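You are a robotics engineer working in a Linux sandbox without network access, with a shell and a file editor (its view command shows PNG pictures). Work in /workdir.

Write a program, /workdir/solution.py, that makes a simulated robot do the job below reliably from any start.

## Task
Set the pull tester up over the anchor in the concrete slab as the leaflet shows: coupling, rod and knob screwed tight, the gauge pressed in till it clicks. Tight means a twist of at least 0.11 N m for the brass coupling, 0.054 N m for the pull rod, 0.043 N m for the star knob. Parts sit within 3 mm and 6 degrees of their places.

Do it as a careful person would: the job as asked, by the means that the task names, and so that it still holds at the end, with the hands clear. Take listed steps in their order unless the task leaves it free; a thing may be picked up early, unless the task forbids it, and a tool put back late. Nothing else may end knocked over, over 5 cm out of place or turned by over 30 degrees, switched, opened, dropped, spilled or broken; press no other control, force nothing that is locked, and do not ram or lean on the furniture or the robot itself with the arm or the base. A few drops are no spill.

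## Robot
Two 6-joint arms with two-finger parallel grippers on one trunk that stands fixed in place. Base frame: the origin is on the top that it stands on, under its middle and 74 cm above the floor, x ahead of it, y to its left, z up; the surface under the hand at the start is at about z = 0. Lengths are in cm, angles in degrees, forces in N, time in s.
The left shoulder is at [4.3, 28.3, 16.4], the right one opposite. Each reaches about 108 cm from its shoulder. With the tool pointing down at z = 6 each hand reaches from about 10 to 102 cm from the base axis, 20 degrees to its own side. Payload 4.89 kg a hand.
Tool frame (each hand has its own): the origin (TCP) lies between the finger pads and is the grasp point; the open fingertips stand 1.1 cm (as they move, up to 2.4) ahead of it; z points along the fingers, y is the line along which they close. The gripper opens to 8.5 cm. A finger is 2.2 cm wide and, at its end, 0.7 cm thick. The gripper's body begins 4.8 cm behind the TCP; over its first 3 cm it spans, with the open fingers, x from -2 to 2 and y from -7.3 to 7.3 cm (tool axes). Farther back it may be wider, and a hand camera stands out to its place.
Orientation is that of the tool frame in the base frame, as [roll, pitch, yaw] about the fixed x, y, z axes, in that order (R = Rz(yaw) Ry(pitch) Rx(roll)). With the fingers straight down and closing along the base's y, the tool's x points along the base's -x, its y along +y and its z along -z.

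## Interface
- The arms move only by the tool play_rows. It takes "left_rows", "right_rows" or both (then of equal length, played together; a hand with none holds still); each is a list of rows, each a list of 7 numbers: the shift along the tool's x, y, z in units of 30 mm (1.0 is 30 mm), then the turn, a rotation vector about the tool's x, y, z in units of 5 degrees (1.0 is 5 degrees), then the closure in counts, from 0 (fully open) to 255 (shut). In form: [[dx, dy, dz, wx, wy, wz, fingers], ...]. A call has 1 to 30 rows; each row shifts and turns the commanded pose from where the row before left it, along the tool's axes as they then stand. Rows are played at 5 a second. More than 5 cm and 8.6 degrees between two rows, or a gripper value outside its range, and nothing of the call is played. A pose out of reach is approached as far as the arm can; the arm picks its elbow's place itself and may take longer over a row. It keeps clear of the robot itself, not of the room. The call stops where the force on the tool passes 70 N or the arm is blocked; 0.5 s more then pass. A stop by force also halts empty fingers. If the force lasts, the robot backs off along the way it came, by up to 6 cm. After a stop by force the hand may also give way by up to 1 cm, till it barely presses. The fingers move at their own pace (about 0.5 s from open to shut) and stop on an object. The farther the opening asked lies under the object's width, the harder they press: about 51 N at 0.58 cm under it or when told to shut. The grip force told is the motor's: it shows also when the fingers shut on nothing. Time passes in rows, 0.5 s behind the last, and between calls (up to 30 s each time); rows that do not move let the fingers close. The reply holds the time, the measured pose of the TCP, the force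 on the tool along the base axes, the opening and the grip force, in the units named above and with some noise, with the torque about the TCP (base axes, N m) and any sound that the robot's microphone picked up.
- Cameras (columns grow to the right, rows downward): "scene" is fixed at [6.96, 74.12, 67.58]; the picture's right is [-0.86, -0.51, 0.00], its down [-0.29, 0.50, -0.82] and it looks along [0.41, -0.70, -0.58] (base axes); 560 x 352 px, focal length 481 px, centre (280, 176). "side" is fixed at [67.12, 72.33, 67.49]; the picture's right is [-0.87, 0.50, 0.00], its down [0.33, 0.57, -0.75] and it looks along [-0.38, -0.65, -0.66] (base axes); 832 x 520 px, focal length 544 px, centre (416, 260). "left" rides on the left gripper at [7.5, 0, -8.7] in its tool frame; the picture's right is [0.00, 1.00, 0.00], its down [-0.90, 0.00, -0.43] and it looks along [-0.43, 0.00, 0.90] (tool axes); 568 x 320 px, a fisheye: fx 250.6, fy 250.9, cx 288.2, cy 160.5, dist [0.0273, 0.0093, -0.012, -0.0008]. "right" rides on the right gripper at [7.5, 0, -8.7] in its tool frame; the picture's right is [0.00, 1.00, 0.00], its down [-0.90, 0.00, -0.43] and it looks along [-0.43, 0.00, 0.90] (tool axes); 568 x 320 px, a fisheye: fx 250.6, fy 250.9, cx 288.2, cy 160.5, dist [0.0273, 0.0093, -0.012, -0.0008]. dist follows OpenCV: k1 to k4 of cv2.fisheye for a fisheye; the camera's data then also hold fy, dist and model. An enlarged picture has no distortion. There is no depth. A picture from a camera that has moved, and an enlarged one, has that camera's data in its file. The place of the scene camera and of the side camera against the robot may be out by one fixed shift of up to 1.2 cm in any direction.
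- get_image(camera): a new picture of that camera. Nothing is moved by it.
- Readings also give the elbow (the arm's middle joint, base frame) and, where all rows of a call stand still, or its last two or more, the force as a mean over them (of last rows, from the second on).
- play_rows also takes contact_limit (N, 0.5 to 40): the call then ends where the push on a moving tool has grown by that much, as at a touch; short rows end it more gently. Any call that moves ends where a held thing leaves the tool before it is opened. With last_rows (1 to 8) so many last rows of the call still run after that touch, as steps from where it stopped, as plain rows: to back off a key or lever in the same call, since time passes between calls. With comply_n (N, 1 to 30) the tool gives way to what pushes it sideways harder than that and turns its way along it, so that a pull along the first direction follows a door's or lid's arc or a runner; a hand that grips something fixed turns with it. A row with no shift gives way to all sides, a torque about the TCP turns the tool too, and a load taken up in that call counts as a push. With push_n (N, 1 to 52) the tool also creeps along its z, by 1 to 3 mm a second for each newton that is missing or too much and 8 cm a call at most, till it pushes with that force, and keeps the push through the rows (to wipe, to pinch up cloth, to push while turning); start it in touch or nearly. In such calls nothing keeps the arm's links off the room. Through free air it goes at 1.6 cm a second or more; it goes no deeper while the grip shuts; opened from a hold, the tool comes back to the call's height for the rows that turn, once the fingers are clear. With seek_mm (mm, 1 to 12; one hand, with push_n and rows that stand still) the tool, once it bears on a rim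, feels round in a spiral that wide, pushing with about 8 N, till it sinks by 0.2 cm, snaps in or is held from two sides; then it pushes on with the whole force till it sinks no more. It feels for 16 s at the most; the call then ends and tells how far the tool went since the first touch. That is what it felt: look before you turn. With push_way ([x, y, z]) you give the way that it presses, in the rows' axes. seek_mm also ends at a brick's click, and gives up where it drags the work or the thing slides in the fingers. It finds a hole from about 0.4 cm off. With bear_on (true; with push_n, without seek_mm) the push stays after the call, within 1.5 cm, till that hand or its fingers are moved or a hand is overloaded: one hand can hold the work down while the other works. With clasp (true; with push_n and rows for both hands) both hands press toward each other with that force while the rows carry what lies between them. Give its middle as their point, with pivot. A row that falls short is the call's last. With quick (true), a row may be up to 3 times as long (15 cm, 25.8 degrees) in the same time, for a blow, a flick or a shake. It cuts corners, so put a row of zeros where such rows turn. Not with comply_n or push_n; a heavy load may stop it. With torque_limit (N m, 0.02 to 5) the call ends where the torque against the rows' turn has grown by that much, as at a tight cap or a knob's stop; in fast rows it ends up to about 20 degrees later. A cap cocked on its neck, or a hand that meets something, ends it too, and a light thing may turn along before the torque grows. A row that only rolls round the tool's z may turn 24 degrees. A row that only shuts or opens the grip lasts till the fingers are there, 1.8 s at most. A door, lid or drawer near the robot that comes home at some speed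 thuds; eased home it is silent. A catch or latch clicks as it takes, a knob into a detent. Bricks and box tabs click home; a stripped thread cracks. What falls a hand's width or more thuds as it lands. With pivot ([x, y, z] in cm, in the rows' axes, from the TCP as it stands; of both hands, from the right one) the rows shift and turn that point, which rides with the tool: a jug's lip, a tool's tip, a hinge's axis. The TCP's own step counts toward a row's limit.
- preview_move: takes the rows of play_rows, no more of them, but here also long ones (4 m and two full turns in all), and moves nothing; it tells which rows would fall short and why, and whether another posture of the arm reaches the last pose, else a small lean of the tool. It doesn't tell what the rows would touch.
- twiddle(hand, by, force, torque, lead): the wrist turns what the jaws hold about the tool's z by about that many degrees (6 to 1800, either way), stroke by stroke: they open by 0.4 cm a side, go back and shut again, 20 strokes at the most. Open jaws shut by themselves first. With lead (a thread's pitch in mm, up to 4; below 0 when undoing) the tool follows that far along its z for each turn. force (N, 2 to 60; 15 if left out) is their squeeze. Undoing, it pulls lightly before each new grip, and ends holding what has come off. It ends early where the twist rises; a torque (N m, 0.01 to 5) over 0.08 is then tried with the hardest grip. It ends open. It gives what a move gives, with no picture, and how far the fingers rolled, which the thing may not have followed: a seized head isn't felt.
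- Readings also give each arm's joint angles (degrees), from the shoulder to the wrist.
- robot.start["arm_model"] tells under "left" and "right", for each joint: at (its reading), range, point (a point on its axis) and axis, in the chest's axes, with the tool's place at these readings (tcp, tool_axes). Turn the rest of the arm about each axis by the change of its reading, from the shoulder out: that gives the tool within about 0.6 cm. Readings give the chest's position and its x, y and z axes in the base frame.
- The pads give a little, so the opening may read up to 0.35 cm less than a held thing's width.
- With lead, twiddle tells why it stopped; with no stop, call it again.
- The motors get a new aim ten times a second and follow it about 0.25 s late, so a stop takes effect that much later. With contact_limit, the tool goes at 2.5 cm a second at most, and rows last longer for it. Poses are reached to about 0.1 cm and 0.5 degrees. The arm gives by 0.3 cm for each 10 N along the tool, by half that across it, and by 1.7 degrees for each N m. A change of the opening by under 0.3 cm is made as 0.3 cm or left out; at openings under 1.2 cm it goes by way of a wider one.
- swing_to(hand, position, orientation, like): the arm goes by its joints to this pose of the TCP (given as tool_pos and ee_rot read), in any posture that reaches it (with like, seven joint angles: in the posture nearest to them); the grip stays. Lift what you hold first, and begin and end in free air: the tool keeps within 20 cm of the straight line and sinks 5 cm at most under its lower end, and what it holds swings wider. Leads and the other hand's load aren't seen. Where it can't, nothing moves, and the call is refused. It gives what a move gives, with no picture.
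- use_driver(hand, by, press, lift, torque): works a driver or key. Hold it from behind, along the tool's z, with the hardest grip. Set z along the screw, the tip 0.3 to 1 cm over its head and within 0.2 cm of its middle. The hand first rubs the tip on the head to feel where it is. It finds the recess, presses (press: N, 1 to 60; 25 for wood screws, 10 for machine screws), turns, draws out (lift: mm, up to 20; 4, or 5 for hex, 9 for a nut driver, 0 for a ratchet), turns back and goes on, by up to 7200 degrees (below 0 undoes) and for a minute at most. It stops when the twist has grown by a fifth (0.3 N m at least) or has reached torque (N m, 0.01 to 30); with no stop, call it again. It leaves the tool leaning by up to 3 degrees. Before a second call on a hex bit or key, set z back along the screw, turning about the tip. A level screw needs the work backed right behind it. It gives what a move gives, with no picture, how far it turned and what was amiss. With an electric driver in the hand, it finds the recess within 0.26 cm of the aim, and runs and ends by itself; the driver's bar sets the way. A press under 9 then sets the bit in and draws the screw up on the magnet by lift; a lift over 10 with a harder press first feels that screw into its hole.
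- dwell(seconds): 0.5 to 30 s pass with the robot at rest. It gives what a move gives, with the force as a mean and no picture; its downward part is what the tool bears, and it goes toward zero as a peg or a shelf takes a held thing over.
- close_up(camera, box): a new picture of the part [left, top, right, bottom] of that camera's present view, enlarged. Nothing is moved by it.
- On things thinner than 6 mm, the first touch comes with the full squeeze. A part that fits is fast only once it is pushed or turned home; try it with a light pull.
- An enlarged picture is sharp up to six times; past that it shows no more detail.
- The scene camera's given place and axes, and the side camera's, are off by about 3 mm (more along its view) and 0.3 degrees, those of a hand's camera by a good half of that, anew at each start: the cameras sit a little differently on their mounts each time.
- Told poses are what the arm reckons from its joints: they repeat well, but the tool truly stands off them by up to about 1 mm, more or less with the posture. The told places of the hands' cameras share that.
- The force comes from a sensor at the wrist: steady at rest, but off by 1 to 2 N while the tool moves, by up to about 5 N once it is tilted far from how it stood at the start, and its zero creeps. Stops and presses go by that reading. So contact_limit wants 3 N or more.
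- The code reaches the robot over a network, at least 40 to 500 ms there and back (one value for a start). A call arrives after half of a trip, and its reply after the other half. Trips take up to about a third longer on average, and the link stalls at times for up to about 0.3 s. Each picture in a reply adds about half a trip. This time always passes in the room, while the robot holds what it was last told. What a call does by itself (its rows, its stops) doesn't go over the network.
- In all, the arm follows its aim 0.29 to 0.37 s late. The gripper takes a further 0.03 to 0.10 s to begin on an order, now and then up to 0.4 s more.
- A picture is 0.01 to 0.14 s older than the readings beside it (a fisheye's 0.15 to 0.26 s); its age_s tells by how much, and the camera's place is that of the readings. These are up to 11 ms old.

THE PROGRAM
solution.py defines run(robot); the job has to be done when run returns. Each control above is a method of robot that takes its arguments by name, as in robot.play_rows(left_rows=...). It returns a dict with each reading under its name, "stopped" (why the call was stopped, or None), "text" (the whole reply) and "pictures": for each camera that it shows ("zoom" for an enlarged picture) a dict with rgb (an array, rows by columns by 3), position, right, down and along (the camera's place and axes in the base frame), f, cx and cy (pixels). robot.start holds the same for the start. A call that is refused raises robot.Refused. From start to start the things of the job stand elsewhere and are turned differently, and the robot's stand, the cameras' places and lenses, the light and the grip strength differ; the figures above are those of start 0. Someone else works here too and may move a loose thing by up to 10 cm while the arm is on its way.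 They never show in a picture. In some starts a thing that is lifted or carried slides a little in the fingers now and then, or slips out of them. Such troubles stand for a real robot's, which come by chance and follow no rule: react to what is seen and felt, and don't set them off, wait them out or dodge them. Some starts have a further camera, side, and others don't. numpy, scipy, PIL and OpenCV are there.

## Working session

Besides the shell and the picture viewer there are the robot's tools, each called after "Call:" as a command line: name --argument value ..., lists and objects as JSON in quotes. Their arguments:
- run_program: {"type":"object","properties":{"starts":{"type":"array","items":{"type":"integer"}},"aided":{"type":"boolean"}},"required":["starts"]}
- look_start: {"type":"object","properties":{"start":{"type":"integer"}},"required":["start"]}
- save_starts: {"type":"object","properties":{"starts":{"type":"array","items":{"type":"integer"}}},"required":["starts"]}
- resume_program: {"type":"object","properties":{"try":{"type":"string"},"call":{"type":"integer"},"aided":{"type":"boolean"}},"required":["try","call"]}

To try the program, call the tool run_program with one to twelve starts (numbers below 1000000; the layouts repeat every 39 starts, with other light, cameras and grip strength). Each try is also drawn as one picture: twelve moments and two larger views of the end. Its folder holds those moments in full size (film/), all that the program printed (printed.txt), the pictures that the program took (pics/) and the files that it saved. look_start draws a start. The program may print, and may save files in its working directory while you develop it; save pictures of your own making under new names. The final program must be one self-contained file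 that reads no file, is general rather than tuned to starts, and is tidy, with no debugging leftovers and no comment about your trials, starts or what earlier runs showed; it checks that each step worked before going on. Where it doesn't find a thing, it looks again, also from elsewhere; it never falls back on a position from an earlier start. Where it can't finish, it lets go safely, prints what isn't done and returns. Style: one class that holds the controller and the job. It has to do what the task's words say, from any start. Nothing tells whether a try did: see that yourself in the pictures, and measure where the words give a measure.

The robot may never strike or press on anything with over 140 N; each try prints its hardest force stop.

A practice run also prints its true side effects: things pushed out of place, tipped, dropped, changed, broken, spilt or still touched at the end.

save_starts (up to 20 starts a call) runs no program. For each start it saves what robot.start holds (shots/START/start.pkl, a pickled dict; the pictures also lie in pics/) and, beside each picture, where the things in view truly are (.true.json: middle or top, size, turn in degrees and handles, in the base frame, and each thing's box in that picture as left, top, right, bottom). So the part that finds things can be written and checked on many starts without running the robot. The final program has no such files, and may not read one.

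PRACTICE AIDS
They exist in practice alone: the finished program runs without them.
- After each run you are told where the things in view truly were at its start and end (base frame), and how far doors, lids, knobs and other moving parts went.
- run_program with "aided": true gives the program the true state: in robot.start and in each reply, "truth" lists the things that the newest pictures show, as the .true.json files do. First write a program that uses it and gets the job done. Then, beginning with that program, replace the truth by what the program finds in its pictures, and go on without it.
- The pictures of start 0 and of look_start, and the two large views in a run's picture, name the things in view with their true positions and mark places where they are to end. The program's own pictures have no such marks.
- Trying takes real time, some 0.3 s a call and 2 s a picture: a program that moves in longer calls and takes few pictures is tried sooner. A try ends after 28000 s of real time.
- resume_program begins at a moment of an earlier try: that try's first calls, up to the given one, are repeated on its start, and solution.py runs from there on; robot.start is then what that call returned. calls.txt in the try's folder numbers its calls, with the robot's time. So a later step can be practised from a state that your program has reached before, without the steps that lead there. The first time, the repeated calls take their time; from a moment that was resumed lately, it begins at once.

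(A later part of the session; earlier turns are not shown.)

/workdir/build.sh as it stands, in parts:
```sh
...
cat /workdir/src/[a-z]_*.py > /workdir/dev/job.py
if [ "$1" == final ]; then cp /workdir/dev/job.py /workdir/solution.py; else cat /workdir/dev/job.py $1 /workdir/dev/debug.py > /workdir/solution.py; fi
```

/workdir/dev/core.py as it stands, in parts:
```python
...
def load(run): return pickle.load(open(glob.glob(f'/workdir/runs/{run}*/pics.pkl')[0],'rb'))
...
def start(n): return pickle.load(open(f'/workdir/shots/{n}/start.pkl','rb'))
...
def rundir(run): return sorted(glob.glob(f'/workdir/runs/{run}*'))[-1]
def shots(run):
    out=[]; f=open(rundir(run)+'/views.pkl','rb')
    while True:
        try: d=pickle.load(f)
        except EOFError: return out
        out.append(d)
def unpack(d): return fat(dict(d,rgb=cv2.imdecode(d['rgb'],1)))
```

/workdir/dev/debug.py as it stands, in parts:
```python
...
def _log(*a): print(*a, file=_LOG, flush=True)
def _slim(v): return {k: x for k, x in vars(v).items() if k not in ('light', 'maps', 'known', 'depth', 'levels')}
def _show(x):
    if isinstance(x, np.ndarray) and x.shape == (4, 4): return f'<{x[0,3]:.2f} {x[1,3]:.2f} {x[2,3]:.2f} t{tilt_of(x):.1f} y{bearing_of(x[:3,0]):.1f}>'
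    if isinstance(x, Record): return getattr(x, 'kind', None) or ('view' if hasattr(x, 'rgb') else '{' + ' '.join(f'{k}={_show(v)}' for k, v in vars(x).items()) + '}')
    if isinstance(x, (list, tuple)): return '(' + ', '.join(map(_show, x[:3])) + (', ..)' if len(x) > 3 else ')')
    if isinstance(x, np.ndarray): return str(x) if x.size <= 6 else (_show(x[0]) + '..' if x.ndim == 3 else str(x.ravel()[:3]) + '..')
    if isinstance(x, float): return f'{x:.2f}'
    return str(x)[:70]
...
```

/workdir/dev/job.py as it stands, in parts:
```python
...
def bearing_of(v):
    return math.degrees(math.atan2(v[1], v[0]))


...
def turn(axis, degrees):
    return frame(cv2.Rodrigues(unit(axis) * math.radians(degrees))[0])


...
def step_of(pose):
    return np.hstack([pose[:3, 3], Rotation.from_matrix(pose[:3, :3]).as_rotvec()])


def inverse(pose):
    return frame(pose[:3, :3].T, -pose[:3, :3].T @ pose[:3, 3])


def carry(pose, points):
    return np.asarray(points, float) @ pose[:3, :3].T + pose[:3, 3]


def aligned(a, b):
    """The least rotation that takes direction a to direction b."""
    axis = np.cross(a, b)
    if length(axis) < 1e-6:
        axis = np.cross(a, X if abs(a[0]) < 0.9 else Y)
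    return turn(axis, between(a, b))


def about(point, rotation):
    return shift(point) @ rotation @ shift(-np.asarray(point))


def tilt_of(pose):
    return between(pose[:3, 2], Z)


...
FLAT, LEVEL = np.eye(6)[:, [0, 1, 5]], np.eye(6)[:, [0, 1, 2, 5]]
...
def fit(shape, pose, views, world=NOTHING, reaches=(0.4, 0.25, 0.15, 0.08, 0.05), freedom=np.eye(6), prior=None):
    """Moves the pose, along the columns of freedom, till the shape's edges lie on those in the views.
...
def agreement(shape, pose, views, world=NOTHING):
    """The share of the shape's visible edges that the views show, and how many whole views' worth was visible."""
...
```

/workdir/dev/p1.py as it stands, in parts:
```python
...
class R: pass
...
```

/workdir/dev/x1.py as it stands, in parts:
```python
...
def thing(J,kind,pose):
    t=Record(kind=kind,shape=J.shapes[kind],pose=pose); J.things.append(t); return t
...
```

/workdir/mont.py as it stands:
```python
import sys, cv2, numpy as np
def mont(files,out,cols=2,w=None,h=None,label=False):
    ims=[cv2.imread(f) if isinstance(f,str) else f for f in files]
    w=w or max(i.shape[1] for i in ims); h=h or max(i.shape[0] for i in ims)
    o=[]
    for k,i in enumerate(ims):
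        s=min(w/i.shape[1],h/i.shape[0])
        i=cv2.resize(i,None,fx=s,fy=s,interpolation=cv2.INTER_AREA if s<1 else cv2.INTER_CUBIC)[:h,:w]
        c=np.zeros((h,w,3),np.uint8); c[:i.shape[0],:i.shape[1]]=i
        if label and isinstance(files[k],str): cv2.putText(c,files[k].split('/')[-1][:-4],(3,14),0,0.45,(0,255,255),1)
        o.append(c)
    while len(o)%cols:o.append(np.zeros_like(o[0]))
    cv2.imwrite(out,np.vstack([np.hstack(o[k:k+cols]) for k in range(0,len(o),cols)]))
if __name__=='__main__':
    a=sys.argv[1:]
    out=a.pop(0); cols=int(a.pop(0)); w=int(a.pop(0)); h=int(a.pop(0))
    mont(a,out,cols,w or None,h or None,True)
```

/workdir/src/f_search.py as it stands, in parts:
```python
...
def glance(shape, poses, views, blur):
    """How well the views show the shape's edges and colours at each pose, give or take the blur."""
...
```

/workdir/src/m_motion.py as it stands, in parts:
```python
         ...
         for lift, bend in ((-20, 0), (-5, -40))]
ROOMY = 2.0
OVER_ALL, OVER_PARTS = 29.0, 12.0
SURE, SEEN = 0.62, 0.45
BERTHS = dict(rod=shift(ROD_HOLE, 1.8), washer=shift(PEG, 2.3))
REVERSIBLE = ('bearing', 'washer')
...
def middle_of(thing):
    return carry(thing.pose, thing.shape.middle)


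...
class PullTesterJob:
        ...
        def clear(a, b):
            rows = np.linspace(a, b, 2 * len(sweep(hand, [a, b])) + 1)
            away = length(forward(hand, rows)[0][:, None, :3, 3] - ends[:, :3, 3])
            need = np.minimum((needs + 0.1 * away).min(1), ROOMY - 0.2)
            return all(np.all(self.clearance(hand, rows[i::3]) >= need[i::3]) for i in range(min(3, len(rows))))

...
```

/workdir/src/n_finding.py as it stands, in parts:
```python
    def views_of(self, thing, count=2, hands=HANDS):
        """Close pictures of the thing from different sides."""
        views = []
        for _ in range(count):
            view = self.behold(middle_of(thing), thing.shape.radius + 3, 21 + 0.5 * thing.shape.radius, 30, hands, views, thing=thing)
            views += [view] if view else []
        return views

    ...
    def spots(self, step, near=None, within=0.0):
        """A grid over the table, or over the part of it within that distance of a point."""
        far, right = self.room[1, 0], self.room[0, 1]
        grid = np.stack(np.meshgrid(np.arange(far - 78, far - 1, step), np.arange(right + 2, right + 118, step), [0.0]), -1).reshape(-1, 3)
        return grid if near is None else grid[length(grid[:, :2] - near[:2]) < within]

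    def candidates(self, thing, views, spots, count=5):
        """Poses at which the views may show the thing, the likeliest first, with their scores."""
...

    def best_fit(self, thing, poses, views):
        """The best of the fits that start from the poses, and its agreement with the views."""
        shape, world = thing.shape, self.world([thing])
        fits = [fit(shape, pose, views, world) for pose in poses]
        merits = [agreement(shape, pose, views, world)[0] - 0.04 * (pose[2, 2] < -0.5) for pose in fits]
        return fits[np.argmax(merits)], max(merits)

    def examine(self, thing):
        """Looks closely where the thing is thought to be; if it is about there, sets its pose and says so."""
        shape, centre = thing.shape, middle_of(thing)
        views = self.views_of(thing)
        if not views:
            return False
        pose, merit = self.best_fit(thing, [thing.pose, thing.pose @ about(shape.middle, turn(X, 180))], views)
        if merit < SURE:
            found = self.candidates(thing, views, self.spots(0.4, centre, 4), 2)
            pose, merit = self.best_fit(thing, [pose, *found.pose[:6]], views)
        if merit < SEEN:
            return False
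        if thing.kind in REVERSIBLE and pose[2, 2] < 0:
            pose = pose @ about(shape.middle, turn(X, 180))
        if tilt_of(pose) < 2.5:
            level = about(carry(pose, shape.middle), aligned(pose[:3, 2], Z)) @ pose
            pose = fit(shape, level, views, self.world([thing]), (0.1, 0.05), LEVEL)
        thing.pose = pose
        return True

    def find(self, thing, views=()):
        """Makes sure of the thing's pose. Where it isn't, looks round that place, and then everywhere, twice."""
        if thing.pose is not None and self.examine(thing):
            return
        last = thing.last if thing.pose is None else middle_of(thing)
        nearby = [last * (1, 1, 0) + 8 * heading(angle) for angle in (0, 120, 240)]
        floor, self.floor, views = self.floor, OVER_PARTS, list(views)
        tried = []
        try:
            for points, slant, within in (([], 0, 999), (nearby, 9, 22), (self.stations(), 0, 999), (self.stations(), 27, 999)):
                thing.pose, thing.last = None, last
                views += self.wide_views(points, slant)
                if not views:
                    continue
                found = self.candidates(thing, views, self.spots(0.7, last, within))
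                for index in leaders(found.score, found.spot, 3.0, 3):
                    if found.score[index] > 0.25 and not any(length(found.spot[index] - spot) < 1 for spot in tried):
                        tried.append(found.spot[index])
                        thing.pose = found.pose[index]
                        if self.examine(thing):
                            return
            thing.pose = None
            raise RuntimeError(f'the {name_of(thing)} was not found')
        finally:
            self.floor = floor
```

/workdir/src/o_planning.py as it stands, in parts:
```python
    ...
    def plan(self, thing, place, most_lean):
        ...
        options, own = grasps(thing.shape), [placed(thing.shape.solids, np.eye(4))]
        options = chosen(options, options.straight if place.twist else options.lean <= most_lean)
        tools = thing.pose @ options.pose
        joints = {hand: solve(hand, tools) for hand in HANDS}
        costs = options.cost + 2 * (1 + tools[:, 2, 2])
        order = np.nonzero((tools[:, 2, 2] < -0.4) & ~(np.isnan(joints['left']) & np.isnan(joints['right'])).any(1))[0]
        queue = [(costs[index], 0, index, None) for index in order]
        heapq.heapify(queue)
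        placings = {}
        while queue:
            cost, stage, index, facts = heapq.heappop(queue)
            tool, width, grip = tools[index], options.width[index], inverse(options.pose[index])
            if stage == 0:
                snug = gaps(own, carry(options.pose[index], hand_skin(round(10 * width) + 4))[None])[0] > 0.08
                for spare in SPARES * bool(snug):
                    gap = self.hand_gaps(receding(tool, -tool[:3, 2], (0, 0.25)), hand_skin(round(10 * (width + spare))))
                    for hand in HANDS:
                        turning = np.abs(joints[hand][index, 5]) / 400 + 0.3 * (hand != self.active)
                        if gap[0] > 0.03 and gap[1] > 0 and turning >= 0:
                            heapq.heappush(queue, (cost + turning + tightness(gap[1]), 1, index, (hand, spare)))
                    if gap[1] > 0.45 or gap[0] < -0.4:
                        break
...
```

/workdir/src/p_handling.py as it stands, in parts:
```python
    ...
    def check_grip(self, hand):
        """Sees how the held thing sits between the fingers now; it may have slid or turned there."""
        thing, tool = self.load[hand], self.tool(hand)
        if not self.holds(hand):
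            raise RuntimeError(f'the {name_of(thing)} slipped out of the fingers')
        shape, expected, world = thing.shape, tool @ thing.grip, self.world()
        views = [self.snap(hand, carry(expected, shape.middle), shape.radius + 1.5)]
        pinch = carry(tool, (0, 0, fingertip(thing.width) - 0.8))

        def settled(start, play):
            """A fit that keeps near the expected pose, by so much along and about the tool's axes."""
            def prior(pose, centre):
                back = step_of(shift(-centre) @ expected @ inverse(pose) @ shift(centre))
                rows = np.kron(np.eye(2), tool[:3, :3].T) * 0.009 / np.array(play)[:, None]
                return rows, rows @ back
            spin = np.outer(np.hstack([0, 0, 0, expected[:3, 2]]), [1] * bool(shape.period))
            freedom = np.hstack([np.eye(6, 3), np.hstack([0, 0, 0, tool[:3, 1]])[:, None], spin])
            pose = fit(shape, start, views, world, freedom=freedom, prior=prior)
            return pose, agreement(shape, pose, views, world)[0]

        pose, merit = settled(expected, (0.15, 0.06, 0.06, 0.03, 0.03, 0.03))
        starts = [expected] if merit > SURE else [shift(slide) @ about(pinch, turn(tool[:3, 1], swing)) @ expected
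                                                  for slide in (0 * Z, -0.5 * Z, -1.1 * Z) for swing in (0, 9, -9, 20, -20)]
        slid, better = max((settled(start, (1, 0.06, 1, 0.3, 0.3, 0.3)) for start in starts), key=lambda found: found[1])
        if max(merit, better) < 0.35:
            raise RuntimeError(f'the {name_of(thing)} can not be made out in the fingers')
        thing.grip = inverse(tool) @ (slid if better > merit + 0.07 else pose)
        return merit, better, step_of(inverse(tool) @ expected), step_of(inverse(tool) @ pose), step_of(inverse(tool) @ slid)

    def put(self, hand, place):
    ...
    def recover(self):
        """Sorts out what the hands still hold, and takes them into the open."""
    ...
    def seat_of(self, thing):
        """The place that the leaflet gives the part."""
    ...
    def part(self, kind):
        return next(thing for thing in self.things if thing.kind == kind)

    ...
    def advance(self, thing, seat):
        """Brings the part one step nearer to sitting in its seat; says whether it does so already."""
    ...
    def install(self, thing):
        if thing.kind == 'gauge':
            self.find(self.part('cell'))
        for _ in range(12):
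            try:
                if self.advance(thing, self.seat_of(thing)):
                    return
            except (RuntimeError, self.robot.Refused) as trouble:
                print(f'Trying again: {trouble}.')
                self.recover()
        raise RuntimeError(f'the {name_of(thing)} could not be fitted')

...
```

```bash
cd /workdir; python3 - <<'E'
def sub(p,a,b,n=1):
    s=open(p).read(); assert s.count(a)>=1,(p,a); open(p,'w').write(s.replace(a,b) if n==0 else s.replace(a,b,n))
s=open('src/n_finding.py').read()
i,j=s.index("    def best_fit("),s.index("    def find(self")
s=s[:i]+'''    def best_fit(self, thing, poses, views):
        """The best of the fits that start from the poses, and its agreement with the views; level ones are preferred."""
        shape, world = thing.shape, self.world([thing])

        def rated(pose, bonus=0.0):
            return agreement(shape, pose, views, world)[0] - 0.04 * (pose[2, 2] < -0.5) + bonus, pose

        fits = [rated(fit(shape, pose, views, world), 0.02 * (index == 0)) for index, pose in enumerate(poses)]
        for _, pose in sorted(fits, key=lambda found: -found[0])[:2]:
            if abs(pose[2, 2]) > 0.96:
                level = about(carry(pose, shape.middle), aligned(pose[:3, 2], np.sign(pose[2, 2]) * Z)) @ pose
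                fits.append(rated(fit(shape, level, views, world, (0.2, 0.12, 0.08, 0.05), LEVEL), 0.05))
        pose = max(fits, key=lambda found: found[0])[1]
        return pose, agreement(shape, pose, views, world)[0]

    def examine(self, thing):
        """Looks closely where the thing is thought to be; if it is about there, sets its pose and says so."""
        shape, views = thing.shape, self.views_of(thing)
        if not views:
            return False
        flip = about(shape.middle, turn(X, 180))
        resting_near = self.candidates(thing, views, self.spots(0.4, middle_of(thing), 4), 2).pose[:4]
        pose, merit = self.best_fit(thing, [thing.pose, thing.pose @ flip, *resting_near,
                                            *variants(shape, thing.pose, views, self.random)], views)
        if merit > SEEN:
            thing.pose = pose @ flip if thing.kind in REVERSIBLE and pose[2, 2] < 0 else pose
        return merit > SEEN

'''+s[j:]
open('src/n_finding.py','w').write(s)
open('src/f_search.py','a').write('''

def variants(shape, pose, views, random, count=4000):
    """The few poses near this one, turned about its axis, higher or lower, that the views bear out best."""
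    steps = np.tile(np.eye(4), (count, 1, 1))
    steps[:, :3, :3] = Rotation.from_euler('zxy', random.normal(size=(count, 3)) * (180, 3, 3), degrees=True).as_matrix()
    steps[:, :3, 3] = random.normal(size=(count, 3)) * (0.15, 0.15, 1.0)
    return (pose @ steps)[np.argsort(-glance(shape, pose @ steps, views, 0.25))[:3]]
''')
sub('src/o_planning.py',"        placings = {}\n        while queue:\n","        placings, effort = {}, 0\n        while queue:\n")
sub('src/o_planning.py',"""            if stage == 0:
""","""            effort += (1, 6, 0)[stage]
            if stage < 2 and effort > PATIENCE:
                continue
            if stage == 0:
""")
sub('src/m_motion.py',"ROOMY = 2.0\n","ROOMY = 2.0\nPATIENCE = 12000\n")
sub('src/p_handling.py',"""        for _ in range(12):
            try:
                if self.advance(thing, self.seat_of(thing)):
                    return
            except (RuntimeError, self.robot.Refused) as trouble:
                print(f'Trying again: {trouble}.')
                self.recover()
""","""        troubles = []
        for _ in range(16):
            try:
                if self.advance(thing, self.seat_of(thing)):
                    return
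            except (RuntimeError, self.robot.Refused) as trouble:
                troubles.append(str(trouble))
                self.recover()
                if troubles.count(str(trouble)) > (1 if thing.pose is None else 4):
                    raise
                print(f'Trying again: {trouble}.')
""")
s=open('dev/debug.py').read()
s=s[:s.index("def _show(x)")]+'''def _v(x): return '[' + ' '.join(f'{a:.2f}' for a in x) + ']'
def _show(x):
    if isinstance(x, np.ndarray) and x.shape == (4, 4): return f'<{x[0,3]:.2f} {x[1,3]:.2f} {x[2,3]:.2f} t{tilt_of(x):.0f} y{bearing_of(x[:3,0]):.0f}>'
    if isinstance(x, Record):
        if hasattr(x, 'kind'): return x.kind
        if hasattr(x, 'rgb'): return 'view'
        if hasattr(x, 'score'): return _show(x.pose[0]) + f'{x.score[0]:.2f}'
        if hasattr(x, 'poses'): return '@' + _show(x.poses[0])
        if hasattr(x, 'grasp'): return f'{x.hand[0]} cost{x.cost:.1f} lean{x.lean} g{_show(x.grasp)} sp{x.spare} st{x.stand} lift{_v(x.lift)}'
        return '{' + ' '.join(f'{k}={_show(v)}' for k, v in vars(x).items()) + '}'
    if isinstance(x, (list, tuple)): return '(' + ' '.join(map(_show, x[:3])) + (' ..)' if len(x) > 3 else ')')
    if isinstance(x, np.ndarray): return _v(x) if x.size <= 6 and x.ndim == 1 else (_show(x[0]) + '..' if x.ndim == 3 else _v(x.ravel()[:3]) + '..')
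    if isinstance(x, float): return f'{x:.2f}'
    return str(x)[:70]
_D = [0]; _SP = []
def _wrap(name, enter=False, args=1):
    f = getattr(PullTesterJob, name, None)
    if f is None: return
    def g(self, *a, **k):
        head = ' ' * _D[0] + f"{name} {' '.join(map(_show, a[:args]))}"
        if enter: _log(head, f"t{self.state['time']:.0f} #{_SP[0].n}")
        _D[0] += enter; n0 = len(_V); c0 = _tm.process_time(); _M.clear()
        try: r = f(self, *a, **k)
        except RuntimeError as e:
            if not getattr(e, 'told', 0): _log(head, '!!', e); e.told = 1
            raise
        finally: _D[0] -= enter
        more = ''
        if name == 'examine': more = _show(a[0].pose) + ' ' + ' '.join(_M)
        if name == 'calibrate_camera': more = _v(self.offset[a[0]]) + _v(step_of(self.mount[a[0]])[:3]) + _show(self.slab.pose)
        if name == 'check_grip': more = ' '.join(_M) + ' ' + _show(self.load[a[0]].grip)
        if name == 'candidates' and _tb.extract_stack()[-2].name == 'examine': return r
        if not enter: _log(head, f'v{n0}+{len(_V) - n0}' if len(_V) > n0 else '', '' if r is None and more else _show(r), more, f'cpu{_tm.process_time() - c0:.0f}' if _tm.process_time() - c0 > 6 else '')
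        return r
    setattr(PullTesterJob, name, g)
_M = []; _bf = PullTesterJob.best_fit
def _bf2(self, *a):
    r = _bf(self, *a); _M.append(f'm{r[1]:.2f}' + ('' if r[1] > SEEN else _show(r[0]))); return r
PullTesterJob.best_fit = _bf2
_snap = PullTesterJob.snap
def _snap2(self, hand, point, radius):
    v = _snap(self, hand, point, radius); d = _slim(v)
    d['tag'] = ' '.join(f.name for f in _tb.extract_stack()[-7:-1] if f.name not in ('g', 'behold', '<listcomp>'))[-34:]
    d['things'] = [(t.kind, t.pose) for t in self.things]; d['load'] = self.load[hand] and (self.load[hand].kind, self.load[hand].grip); d['time'] = self.state['time']
    d['rgb'] = cv2.imencode('.png', v.rgb, [cv2.IMWRITE_PNG_COMPRESSION, 1])[1]
    _pk.dump(d, _VF); _VF.flush(); _V.append(1)
    return v
_VF = open('views.pkl', 'wb'); PullTesterJob.snap = _snap2; _CF = open('calls.pkl', 'wb')
class _Spy:
    def __init__(self, robot): self.r, self.n = robot, 0; _SP.append(self)
    def __getattr__(self, name):
        f = getattr(self.r, name)
        if not callable(f) or isinstance(f, type): return f
        def g(**k):
            s = f(**k); self.n += 1
            if name != 'close_up':
                _pk.dump((self.n, name, k, {a: b for a, b in s.items() if a != 'pictures'}), _CF); _CF.flush()
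                h = k.get('hand') or ('left' if 'left_rows' in k else 'right'); o = {a: b for a, b in k.items() if not a.endswith('rows') and a not in ('hand', 'push_way', 'lead', 'force')}
                heard = [l for l in s['text'].split('\\n') if 'heard' in l]
                if set(o) - {'contact_limit'} or s['stopped'] or heard:
                    why = str(s['stopped'] or ''); why = 'TOUCH' if 'changed by as much' in why else why.split('): ')[-1][:60]
                    _log(' ' * _D[0] + f"#{self.n} {h[0]} {' '.join(f'{a[:4]}{b:g}' for a, b in o.items())} p{_v(s[h+'_tool_pos'])} F{_v(s.get(h+'_mean force', s[h+'_force']))} w{s[h+'_width']} {why} {' '.join(heard)[:60]}")
            return s
        return g
for _n in ('fasten', 'survey', 'pick', 'put', 'recover', 'install', 'review', 'set_down'): _wrap(_n, True)
for _n in ('candidates', 'examine', 'calibrate_camera', 'check_grip', 'confirm', 'start_thread'): _wrap(_n)
_wrap('plan', args=3)
_run = run
def run(robot):
    _run(_Spy(robot)); _log('calls done; cpu', round(_tm.process_time()))
'''
open('dev/debug.py','w').write(s)
sub('src/p_handling.py',"        return merit, better, step_of(inverse(tool) @ expected), step_of(inverse(tool) @ pose), step_of(inverse(tool) @ slid)\n","        return merit, better\n")
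E
./build.sh; cd dev; cat > t8.py <<'E'
from p1 import *
S=shots('017')
for i,k in ((80,'bearing'),(85,'bearing'),(104,'knob')):
    rb=R(); rb.start=start(3); J=PullTesterJob(rb)
    for t,(kk,P) in zip(J.things,S[i]['things']): t.pose=P
    vs=[unpack(S[i]),unpack(S[i+1])]; J.views_of=lambda t:vs
    t=J.part(k); t0=time.process_time(); r=J.examine(t); print(k,r,t.pose[:3,3],tilt_of(t.pose),agreement(t.shape,t.pose,vs,J.world([t])),time.process_time()-t0)
E
python3 t8.py
```

```text
bearing True [49.949 -4.55  -0.161] 0.0 (np.float64(0.8257821037327248), np.float64(2.0)) 1.8122387079999998
bearing True [32.076 10.494 17.222] 0.0 (np.float64(0.8027824837502009), np.float64(1.8641775353498258)) 2.0884451450000006
knob True [32.039 10.469 18.765] 0.0 (np.float64(0.7726901803425966), np.float64(2.0000000000000004)) 2.4484927699999997
```

Call:
run_program --starts '[0,4,2,1]'

```text
start 0: the program ran to its end; ended at 298 s after 112 calls; force stops 0; side effects: none; picture: runs/018_start0/film.png
truly, at the start (base frame, cm): tester leg middle [47.9, 22.6, 3.2], turned 68.0 degrees; tester leg middle [48.2, 18.3, 3.2], turned 48.0 degrees; tester leg middle [46.5, 27.5, 3.2], turned -60.0 degrees; tester bridge middle [20.6, 20.2, 2.2], turned -144.0 degrees; load cell middle [22.9, -14.1, 1.9], turned -118.0 degrees; thrust bearing middle [8.8, -19.2, 0.6], turned -56.0 degrees; hardened washer middle [33.3, -32.6, 2.5], turned -90.0 degrees; brass coupling middle [26.6, -38.5, 1.7], turned 124.0 degrees; pull rod middle [40.3, -18.4, 7.1], turned -90.0 degrees; star knob middle [38.4, -39.5, 1.6], turned -1.0 degrees; force gauge middle [49.3, -2.9, 2.0], turned -27.0 degrees; pull tester leaflet middle [61.4, 27.5, 13.3], turned -92.0 degrees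; gauge holder middle [32.5, -26.0, 1.4], turned -90.0 degrees; leg and bridge holder middle [30.9, 27.3, 1.5], turned -78.0 degrees
truly, at the end (base frame, cm): tester leg middle [47.9, 22.6, 3.2], turned 68.0 degrees; tester leg middle [48.2, 18.3, 3.2], turned 48.0 degrees; tester leg middle [46.5, 27.5, 3.2], turned -60.0 degrees; tester bridge middle [20.6, 20.2, 2.2], turned -144.0 degrees; load cell middle [22.9, -14.1, 1.9], turned -118.0 degrees; thrust bearing middle [8.8, -19.2, 0.6], turned -56.0 degrees; hardened washer middle [33.3, -32.6, 2.5], turned -90.0 degrees; brass coupling middle [19.5, -43.7, 1.7], turned 129.0 degrees; pull rod middle [40.3, -18.4, 7.1], turned -90.0 degrees; star knob middle [38.4, -39.5, 1.6], turned -1.0 degrees; force gauge middle [49.3, -2.9, 2.0], turned -27.0 degrees; gauge holder middle [32.5, -26.0, 1.4], turned -90.0 degrees
Trying again: the coupling is no longer where it was.
Trying again: the left arm did not get where it was sent.
Trying again: the left arm did not get where it was sent.
Trying again: the left arm did not get where it was sent.
Trying again: the left arm did not get where it was sent.
Stopped: the left arm did not get where it was sent. Not fitted: coupling, rod, leg, leg, leg, bridge, cell, bearing, washer, knob, gauge.

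start 4: the program ran to its end; ended at 1266 s after 441 calls; force stops 1, the hardest at 70 N; side effects: none; picture: runs/018_start4/film.png
truly, at the start (base frame, cm): tester leg middle [43.3, -10.5, 3.2], turned 144.0 degrees; tester leg middle [11.5, 0.0, 3.2], turned -178.0 degrees; tester leg middle [36.5, 10.7, 3.2], turned 97.0 degrees; tester bridge middle [9.5, 18.6, 2.1], turned 166.0 degrees; load cell middle [41.5, -25.0, 1.4], turned 90.0 degrees; thrust bearing middle [11.1, -13.2, 0.6], turned 92.0 degrees; hardened washer middle [28.3, -37.6, 2.5], turned -90.0 degrees; brass coupling middle [39.5, -42.7, 1.7], turned -61.0 degrees; pull rod middle [35.3, -23.4, 7.1], turned -90.0 degrees; star knob middle [12.2, -23.0, 1.6], turned -17.0 degrees; force gauge middle [31.8, -43.3, 1.6], turned 109.0 degrees; pull tester leaflet middle [56.8, 18.8, 13.3], turned -91.0 degrees; gauge holder middle [27.5, -31.0, 1.4], turned -90.0 degrees
truly, at the end (base frame, cm): tester leg middle [32.4, -4.5, 10.2], turned 169.0 degrees; tester leg middle [24.3, 0.2, 10.2], turned -123.0 degrees; tester leg middle [24.3, -9.1, 10.2], turned 99.0 degrees; tester bridge middle [26.3, -5.7, 13.5], turned 150.0 degrees; load cell middle [27.1, -7.0, 16.0], turned -89.0 degrees; thrust bearing middle [27.0, -4.4, 18.0], turned 82.0 degrees; hardened washer middle [27.0, -4.5, 18.7], turned -23.0 degrees; brass coupling middle [27.0, -4.5, 8.5], turned -171.0 degrees; pull rod middle [27.0, -4.5, 14.5], turned 127.0 degrees; star knob middle [27.0, -4.5, 20.4], turned 178.0 degrees; force gauge middle [27.2, -11.1, 17.8], turned 28.0 degrees; gauge holder middle [27.5, -31.0, 1.4], turned -90.0 degrees
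Trying again: the right arm did not get where it was sent.
Trying again: the fingers missed the washer.
The pull tester is set up.

start 2: the program ran to its end; ended at 1266 s after 447 calls; force stops 0; side effects: none; picture: runs/018_start2/film.png
truly, at the start (base frame, cm): tester leg middle [22.8, 14.8, 3.2], turned 64.0 degrees; tester leg middle [46.9, 4.0, 3.2], turned -146.0 degrees; tester leg middle [33.0, 37.6, 3.2], turned 13.0 degrees; tester bridge middle [26.3, 23.9, 2.5], turned -173.0 degrees; load cell middle [35.7, -40.5, 2.0], turned 87.0 degrees; thrust bearing middle [12.4, -1.9, 0.6], turned -171.0 degrees; hardened washer middle [36.1, -32.6, 2.5], turned -90.0 degrees; brass coupling middle [21.5, -26.8, 1.4], turned -85.0 degrees; pull rod middle [43.1, -18.4, 7.1], turned -90.0 degrees; star knob middle [24.3, -42.4, 1.6], turned 75.0 degrees; force gauge middle [44.4, -11.1, 2.0], turned 161.0 degrees; pull tester leaflet middle [60.0, 25.3, 13.3], turned -90.0 degrees; leg and bridge holder middle [35.9, 25.0, 1.5], turned -93.0 degrees
truly, at the end (base frame, cm): tester leg middle [37.4, 0.5, 10.2], turned 46.0 degrees; tester leg middle [29.3, -4.2, 10.2], turned 171.0 degrees; tester leg middle [29.3, 5.2, 10.2], turned -50.0 degrees; tester bridge middle [31.3, -0.7, 13.5], turned 150.0 degrees; load cell middle [32.0, -2.0, 16.0], turned -90.0 degrees; thrust bearing middle [32.0, 0.5, 18.0], turned 110.0 degrees; hardened washer middle [32.0, 0.5, 18.7], turned -45.0 degrees; brass coupling middle [32.0, 0.5, 8.5], turned 31.0 degrees; pull rod middle [32.0, 0.5, 14.5], turned 95.0 degrees; star knob middle [32.0, 0.5, 20.4], turned -120.0 degrees; force gauge middle [32.0, -6.1, 17.7], turned 143.0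 degrees; gauge holder middle [35.3, -26.0, 1.4], turned -90.0 degrees; leg and bridge holder middle [35.9, 25.0, 1.5], turned -93.0 degrees
Trying again: the left arm has no free way.
Trying again: the left arm has no free way.
The pull tester is set up.

start 1: the program ran to its end; ended at 762 s after 290 calls; force stops 0; side effects: none; picture: runs/018_start1/film.png
truly, at the start (base frame, cm): tester leg middle [13.0, 7.0, 3.2], turned -115.0 degrees; tester leg middle [43.7, 41.1, 3.2], turned -167.0 degrees; tester leg middle [32.2, 20.9, 0.9], turned -179.0 degrees; tester bridge middle [27.0, 44.2, 2.0], turned -157.0 degrees; load cell middle [25.5, -7.8, 1.4], turned -23.0 degrees; thrust bearing middle [20.1, -34.8, 0.6], turned -70.0 degrees; hardened washer middle [33.3, -27.6, 2.5], turned -90.0 degrees; brass coupling middle [45.1, 2.7, 1.7], turned -156.0 degrees; pull rod middle [40.3, -13.4, 7.1], turned -90.0 degrees; star knob middle [22.9, -25.7, 3.0], turned -79.0 degrees; force gauge middle [48.9, -6.2, 2.0], turned 149.0 degrees; pull tester leaflet middle [60.6, 31.0, 13.3], turned -92.0 degrees; gauge holder middle [32.5, -21.0, 1.4], turned -90.0 degrees; leg and bridge holder middle [26.5, 33.2, 1.5], turned -98.0 degrees
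truly, at the end (base frame, cm): tester leg middle [29.3, 10.2, 10.2], turned -96.0 degrees; tester leg middle [29.3, 0.8, 10.2], turned 105.0 degrees; tester leg middle [37.4, 5.5, 10.2], turned -5.0 degrees; tester bridge middle [27.0, 44.2, 2.0], turned -157.0 degrees; load cell middle [25.5, -7.8, 1.4], turned -23.0 degrees; thrust bearing middle [20.1, -34.8, 0.6], turned -70.0 degrees; hardened washer middle [33.3, -27.6, 2.5], turned -90.0 degrees; brass coupling middle [32.0, 5.5, 8.5], turned -14.0 degrees; pull rod middle [32.0, 5.5, 14.5], turned 120.0 degrees; star knob middle [22.9, -25.7, 3.0], turned -79.0 degrees; force gauge middle [48.9, -6.2, 2.0], turned 149.0 degrees; leg and bridge holder middle [26.5, 33.2, 1.5], turned -98.0 degrees; pull tester leaflet middle [60.6, 31.0, 13.3], turned -92.0 degrees
Trying again: the fingers met something on their way to the bridge.
Trying again: the fingers met something on their way to the bridge.
Trying again: the fingers met something on their way to the bridge.
Trying again: the fingers met something on their way to the bridge.
Stopped: the fingers met something on their way to the bridge. Not fitted: bridge, cell, bearing, washer, knob, gauge.
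```

```bash
cd /workdir; cat runs/018_start0/log.txt | cut -c1-190; echo; grep -n -B8 -A6 '!!' runs/018_start4/log.txt | cut -c1-170; sed -n '/install gauge/,$p' runs/018_start4/log.txt | cut -c1-170
```

```text
survey  t0 #0
 candidates slab  <32.04 0.50 0.00 t0 y0>0.50  
 candidates rod_holder  <32.55 -25.93 0.00 t0 y-0>0.59  
 candidates leg_holder  <30.91 27.25 0.00 t0 y12>0.51  
 candidates leaflet  <61.39 27.50 -0.00 t0 y-2>0.50  
 calibrate_camera right v15+6  [0.00 0.00 -0.01][-0.00 0.01 -0.40]<31.98 0.51 0.00 t0 y-0> 
 calibrate_camera left v21+6  [-0.00 0.01 0.03][0.05 0.09 -0.14]<31.98 0.51 0.00 t0 y-0> 
 candidates bridge  <20.04 21.45 1.11 t11 y-54>0.51  
 candidates cell  <24.12 -11.92 0.26 t6 y-117>0.51  
 candidates knob  <38.42 -39.41 0.01 t1 y179>0.54  
 candidates gauge  <49.40 -2.95 0.00 t0 y-76>0.56  
 candidates coupling  <26.57 -38.49 0.00 t0 y161>0.55  
 candidates bearing  <8.76 -19.09 0.00 t0 y-45>0.60  
 candidates leg  <47.88 22.60 0.00 t0 y31>0.51  
 candidates leg  <48.24 18.23 0.01 t1 y-60>0.48  
 candidates leg  <46.55 27.48 0.00 t0 y146>0.48  
install coupling t139 #61
 examine coupling v27+2 True <26.60 -38.47 -0.03 t0 y101> m0.79 
 plan coupling @<31.98 0.51 6.80 t0 y-0> 50  l cost0.1 lean0 g<0.00 0.00 3.15 t180 y-15> sp1.3 st5.0 lift[0.00 0.00 5.00]  
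 pick coupling t178 #66
  confirm coupling v29+1 None  
 pick coupling !! the coupling is no longer where it was
 recover  t184 #68
 examine coupling v30+2 False <26.60 -38.47 -0.03 t0 y101> m0.21<31.04 -37.31 2.31 t89 y-4> 
 candidates coupling  <19.48 -43.67 0.00 t0 y-98>0.50  
 examine coupling v35+2 True <19.49 -43.70 0.07 t0 y119> m0.72 
 plan coupling @<31.98 0.51 6.80 t0 y-0> 50  l cost0.9 lean0 g<0.00 0.00 3.15 t180 y15> sp1.3 st16.0 lift[0.00 0.00 16.00]  
 pick coupling t218 #84
 pick coupling !! the left arm did not get where it was sent
 recover  t225 #86
 examine coupling v37+2 True <19.51 -43.73 0.04 t0 y-143> m0.73 
 plan coupling @<31.98 0.51 6.80 t0 y-0> 50  l cost1.1 lean0 g<0.00 0.00 3.15 t180 y165> sp1.3 st14.0 lift[0.00 0.00 14.00]  
 pick coupling t235 #91
 pick coupling !! the left arm did not get where it was sent
 recover  t247 #93
 examine coupling v39+2 True <19.51 -43.70 0.06 t0 y-129> m0.75 
 plan coupling @<31.98 0.51 6.80 t0 y-0> 50  l cost1.1 lean0 g<0.00 0.00 3.15 t180 y165> sp1.3 st18.0 lift[0.00 0.00 6.50]  
 pick coupling t256 #97
 pick coupling !! the left arm did not get where it was sent
 recover  t262 #98
 examine coupling v41+2 True <19.50 -43.73 0.04 t0 y-136> m0.71 
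 plan coupling @<31.98 0.51 6.80 t0 y-0> 50  l cost1.0 lean0 g<0.00 0.00 3.15 t180 y-90> sp1.3 st16.0 lift[0.00 0.00 16.00]  
 pick coupling t272 #104
 pick coupling !! the left arm did not get where it was sent
 recover  t277 #105
 examine coupling v43+2 True <19.50 -43.74 0.02 t0 y-132> m0.75 
 plan coupling @<31.98 0.51 6.80 t0 y-0> 50  l cost1.1 lean0 g<0.00 0.00 3.15 t180 y165> sp1.3 st6.5 lift[0.00 0.00 6.50]  
 pick coupling t287 #110
 pick coupling !! the left arm did not get where it was sent
 recover  t298 #112
calls done; cpu 61

106- examine bearing v85+2 True <27.10 -4.53 17.36 t0 y-148> m0.80 
107-install washer t848 #306
108- examine washer v87+2 True <28.31 -37.63 2.24 t0 y28> m0.90 
109- plan washer @<27.03 -4.52 18.52 t0 y-0> 50  l cost0.3 lean0 g<0.00 0.00 2.10 t180 y90> sp1.3 st5.0 lift[0.00 0.00 5.00]  
110- pick washer t856 #310
111-  confirm washer v89+1 <28.35 -37.64 2.24 t0 y28>  
112- put left t879 #319
113-  #320 r  p[25.09 -20.56 57.24] F[1.50 0.40 0.30] w8.53 the held thing left the tool; the commanded pose is now the  
114: put left !! the right arm did not get where it was sent
115- recover  t880 #320
116- candidates washer  <29.49 -30.00 1.47 t3 y139>0.66  
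117- examine washer v93+2 True <29.50 -30.03 1.46 t0 y139> m0.88 
118- plan washer @<27.03 -4.52 18.52 t0 y-0> 50  l cost1.8 lean0 g<0.00 0.00 2.40 t180 y15> sp1.3 st5.0 lift[0.00 0.00 5.00]  cpu7
119- pick washer t907 #334
120-  confirm washer v95+1 <29.46 -30.03 1.46 t0 y139>  
121-  #340 l  p[29.49 -30.01 4.13] F[-0.80 0.74 3.95] w0.0 the force on the tool passed its limit at 70 N (the readings 
122: pick washer !! the fingers missed the washer
123- recover  t928 #341
124- examine washer v96+2 True <29.60 -29.85 1.40 t0 y-151> m0.92 
125- plan washer @<27.03 -4.52 18.52 t0 y-0> 50  l cost2.1 lean0 g<0.00 0.00 2.40 t180 y-60> sp1.3 st5.0 lift[0.00 0.00 5.00]  cpu6
126- pick washer t938 #348
127-  confirm washer v98+1 <29.61 -29.86 1.40 t0 y-151>  
128- put left t958 #356
install gauge t1190 #405
 examine cell v110+2 True <27.10 -4.51 14.60 t1 y-90> m0.76 
 examine gauge v112+2 True <32.91 -42.40 0.24 t47 y154> m0.80 
 plan gauge @<27.09 -11.11 15.80 t0 y0> 50  r cost2.8 lean45 g<-0.48 -0.48 3.70 t135 y45> sp1.3 st5.0 lift[0.00 0.00 5.00]  
 pick gauge t1206 #413
  confirm gauge v114+1 <32.82 -42.32 0.24 t47 y154>  
 put right t1232 #422
  check_grip right v115+1 (0.83 0.77)  <-2.19 0.01 3.07 t135 y54> 
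  check_grip right v116+1 (0.79 0.75)  <-2.20 0.01 3.07 t135 y54> 
  #429 r cont5 p[27.50 -11.55 19.54] F[-0.60 1.40 3.90] w4.84 TOUCH 
 #430 r push10 p[27.52 -11.57 19.51] F[-1.08 1.30 8.13] w4.84  
 #431 r push17 p[27.53 -11.57 19.44] F[-1.32 0.14 14.22] w4.84  
 #432 r push24 p[27.58 -11.56 19.37] F[-2.25 0.44 20.85] w4.84  
 #433 r push31 p[27.61 -11.63 19.27] F[-3.26 -0.58 27.68] w4.84  heard: snap
 examine gauge v117+2 True <27.19 -11.05 15.78 t0 y90> m0.82 
calls done; cpu 117
```

```bash
cd /workdir; sed -n '/install bridge/,$p' runs/018_start1/log.txt | cut -c1-170 | head -22; echo; sed -n '/install coupling/,/install rod/p' runs/018_start2/log.txt | cut -c1-170;  grep -n -B4 '!!' runs/018_start2/log.txt | cut -c1-170; cd dev; cat >> core.py <<'E'
def calls(run):
    out=[]; f=open(rundir(run)+'/calls.pkl','rb')
    while True:
        try: out.append(pickle.load(f))
        except EOFError: return out
E
python3 - <<'E'
from core import *
for n,name,k,s in calls('018_start0'):
    if n in (86,93,98,105): print(n,s['stopped'],len(k.get('left_rows',[])),s['left_tool_pos'],s['left_joint angles'],s['right_joint angles']); print(s['text'][:300] if n==86 else '')
for n,name,k,s in calls('018_start4'):
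    if n in (337,338,339,340,351,352,353,354,355): print(n,s['stopped'],s['left_tool_pos'],s['left_force'],s['left_width'])
E
```

```text
install bridge t679 #240
 examine bridge v71+2 True <26.57 45.19 0.67 t10 y53> m0.66 
 plan bridge @<32.00 5.53 12.45 t0 y0> 50  l cost1.9 lean10 g<0.30 -0.08 3.32 t170 y165> sp1.3 st5.0 lift[0.00 0.00 5.00]  
 pick bridge t687 #244
  confirm bridge v73+1 <26.58 45.19 0.67 t10 y53>  
 pick bridge !! the fingers met something on their way to the bridge
 recover  t696 #249
 examine bridge v74+2 True <26.57 45.20 0.74 t10 y53> m0.66 
 plan bridge @<32.00 5.53 12.45 t0 y0> 50  l cost1.9 lean10 g<0.30 -0.08 3.32 t170 y165> sp1.3 st5.0 lift[0.00 0.00 5.00]  
 pick bridge t703 #254
  confirm bridge v76+1 <26.57 45.21 0.74 t10 y53>  
 pick bridge !! the fingers met something on their way to the bridge
 recover  t712 #259
 examine bridge v77+2 True <26.57 45.20 0.76 t10 y53> m0.66 
 plan bridge @<32.00 5.53 12.45 t0 y0> 50  l cost1.9 lean10 g<0.30 -0.08 3.32 t170 y165> sp1.3 st5.0 lift[0.00 0.00 5.00]  
 pick bridge t719 #264
  confirm bridge v79+1 <26.57 45.19 0.76 t10 y53>  
 pick bridge !! the fingers met something on their way to the bridge
 recover  t728 #269
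 examine bridge v80+2 True <26.57 45.18 0.73 t10 y53> m0.66 
 plan bridge @<32.00 5.53 12.45 t0 y0> 50  l cost1.9 lean10 g<0.30 -0.08 3.32 t170 y165> sp1.3 st5.0 lift[0.00 0.00 5.00]  
 pick bridge t735 #274

install coupling t182 #80
 examine coupling v35+2 True <23.19 -26.69 1.62 t96 y101> m0.77 
 plan coupling @<31.94 0.45 6.80 t0 y0> 50  None  
 plan coupling @<13.50 -17.00 0.00 t0 y0> 60  l cost4.9 lean58 g<1.54 -0.89 3.06 t122 y150> sp1.3 st5.0 lift[0.00 0.00 5.00]  
 pick coupling t189 #84
 pick coupling !! the left arm has no free way
 recover  t196 #85
 examine coupling v37+2 True <23.17 -26.69 1.57 t96 y98> m0.79 
 plan coupling @<31.94 0.45 6.80 t0 y0> 50  None  
 plan coupling @<13.50 -17.00 0.00 t0 y0> 60  l cost4.5 lean58 g<0.83 -1.43 2.98 t122 y120> sp1.3 st5.0 lift[0.00 0.00 5.00]  
 pick coupling t203 #89
 pick coupling !! the left arm has no free way
 recover  t212 #90
 examine coupling v39+2 True <23.17 -26.68 1.60 t96 y97> m0.81 
 plan coupling @<31.94 0.45 6.80 t0 y0> 50  None  
 plan coupling @<13.50 -17.00 0.00 t0 y0> 60  l cost4.3 lean58 g<0.74 -1.29 2.88 t122 y120> sp1.3 st5.0 lift[0.00 0.00 5.00]  
 pick coupling t220 #94
  confirm coupling v41+1 <23.17 -26.73 1.60 t96 y97>  
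 put left t252 #104
  check_grip left v42+1 (0.80 0.80)  <-1.67 0.01 2.85 t123 y108> 
  check_grip left v43+1 (0.78 0.77)  <-1.67 0.01 2.85 t123 y108> 
  #111 l cont5 p[14.27 -18.20 2.95] F[-1.60 -1.00 0.90] w2.52 TOUCH 
 examine coupling v44+2 True <13.48 -16.95 -0.03 t0 y2> m0.82 
 plan coupling @<31.94 0.45 6.80 t0 y0> 50  l cost0.0 lean0 g<0.00 0.00 3.15 t180 y105> sp1.3 st5.0 lift[0.00 -0.00 5.00]  
 pick coupling t282 #121
  confirm coupling v46+1 <13.47 -16.97 -0.03 t0 y2>  
 put left t298 #130
  check_grip left v47+1 (0.82 0.82)  <-0.01 -0.00 3.17 t180 y105> 
  check_grip left v48+1 (0.82 0.81)  <-0.00 -0.00 3.17 t180 y105> 
  #137 l cont5 p[31.90 0.58 10.59] F[0.30 -0.50 1.10] w2.52 TOUCH 
 start_thread left  (-4.24 8.62)  
 #143 l by1800 torq0.22 p[31.96 0.52 10.16] F[-0.44 -0.08 0.67] w3.84  
 #144 l by1800 torq0.22 p[31.97 0.50 10.04] F[-0.42 -0.11 0.62] w3.92 the twist at the wrist rose to the torque asked for 
 examine coupling v49+2 True <31.93 0.45 6.80 t0 y-1> m0.81 
install rod t435 #151
22- examine coupling v35+2 True <23.19 -26.69 1.62 t96 y101> m0.77 
23- plan coupling @<31.94 0.45 6.80 t0 y0> 50  None  
24- plan coupling @<13.50 -17.00 0.00 t0 y0> 60  l cost4.9 lean58 g<1.54 -0.89 3.06 t122 y150> sp1.3 st5.0 lift[0.00 0.00 5.00]  
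25- pick coupling t189 #84
26: pick coupling !! the left arm has no free way
--
28- examine coupling v37+2 True <23.17 -26.69 1.57 t96 y98> m0.79 
29- plan coupling @<31.94 0.45 6.80 t0 y0> 50  None  
30- plan coupling @<13.50 -17.00 0.00 t0 y0> 60  l cost4.5 lean58 g<0.83 -1.43 2.98 t122 y120> sp1.3 st5.0 lift[0.00 0.00 5.00]  
31- pick coupling t203 #89
32: pick coupling !! the left arm has no free way
86 None 7 [19.71, -43.57, 19.52] [71.9, 57.0, 0.0, 27.5, 86.7, 89.6, 27.8] [90.1, -4.8, 0.0, 44.6, 39.8, 90.0, 0.3]
time: 225.0
left_tool_pos: [19.71, -43.57, 19.52]
left_ee_rot: [-178.6, 1.8, 135.9]
left_force: [0.7, 0.0, 0.0]
left_torque: [0.0, 0.1, 0.0]
left_width: 8.51
left_grip_force: 0.1
left_joint angles: [71.9, 57.0, 0.0, 27.5, 86.7, 89.6, 27.8]
left_elbow: [16.4, 7.9, 39.49]
left hand out of reach, appro
93 None 28 [20.28, -43.42, 16.1] [70.8, 60.7, 0.0, 24.4, 83.3, 87.0, -69.7] [90.3, -4.8, 0.0, 44.8, 39.8, 90.3, 0.6]

98 None 17 [20.43, -44.54, 19.83] [71.5, 58.4, 0.0, 24.7, 86.8, 89.1, -48.9] [90.3, -4.8, 0.0, 44.8, 39.8, 90.3, 0.6]

105 None 9 [20.06, -44.47, 18.34] [72.0, 57.9, 0.0, 27.9, 89.4, 89.9, 28.6] [90.3, -4.8, 0.0, 44.8, 39.8, 90.3, 0.6]

337 None [29.47, -29.96, 8.86] [-0.2, -0.3, -0.4] 4.24
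338 None [29.48, -29.95, 7.36] [-0.2, 0.0, 0.1] 4.24
339 None [29.45, -29.96, 3.89] [-0.2, -0.3, 0.4] 4.24
340 stopped in row 1 (left hand): the force on the tool passed its limit at 70 N (the readings are from after the stop); the commanded pose is now the measured one [29.49, -30.01, 4.13] [-0.6, -0.1, 2.2] 0.0
351 None [29.56, -29.76, 8.82] [-1.2, 0.8, 0.1] 4.24
352 None [29.56, -29.77, 7.3] [-0.2, -0.2, -0.1] 4.24
353 None [29.55, -29.75, 3.85] [-0.5, -0.2, 0.1] 4.24
354 None [29.55, -29.75, 3.86] [-0.3, -0.2, -0.2] 2.76
355 None [29.52, -29.75, 6.3] [0.0, -0.3, -1.0] 2.76
```

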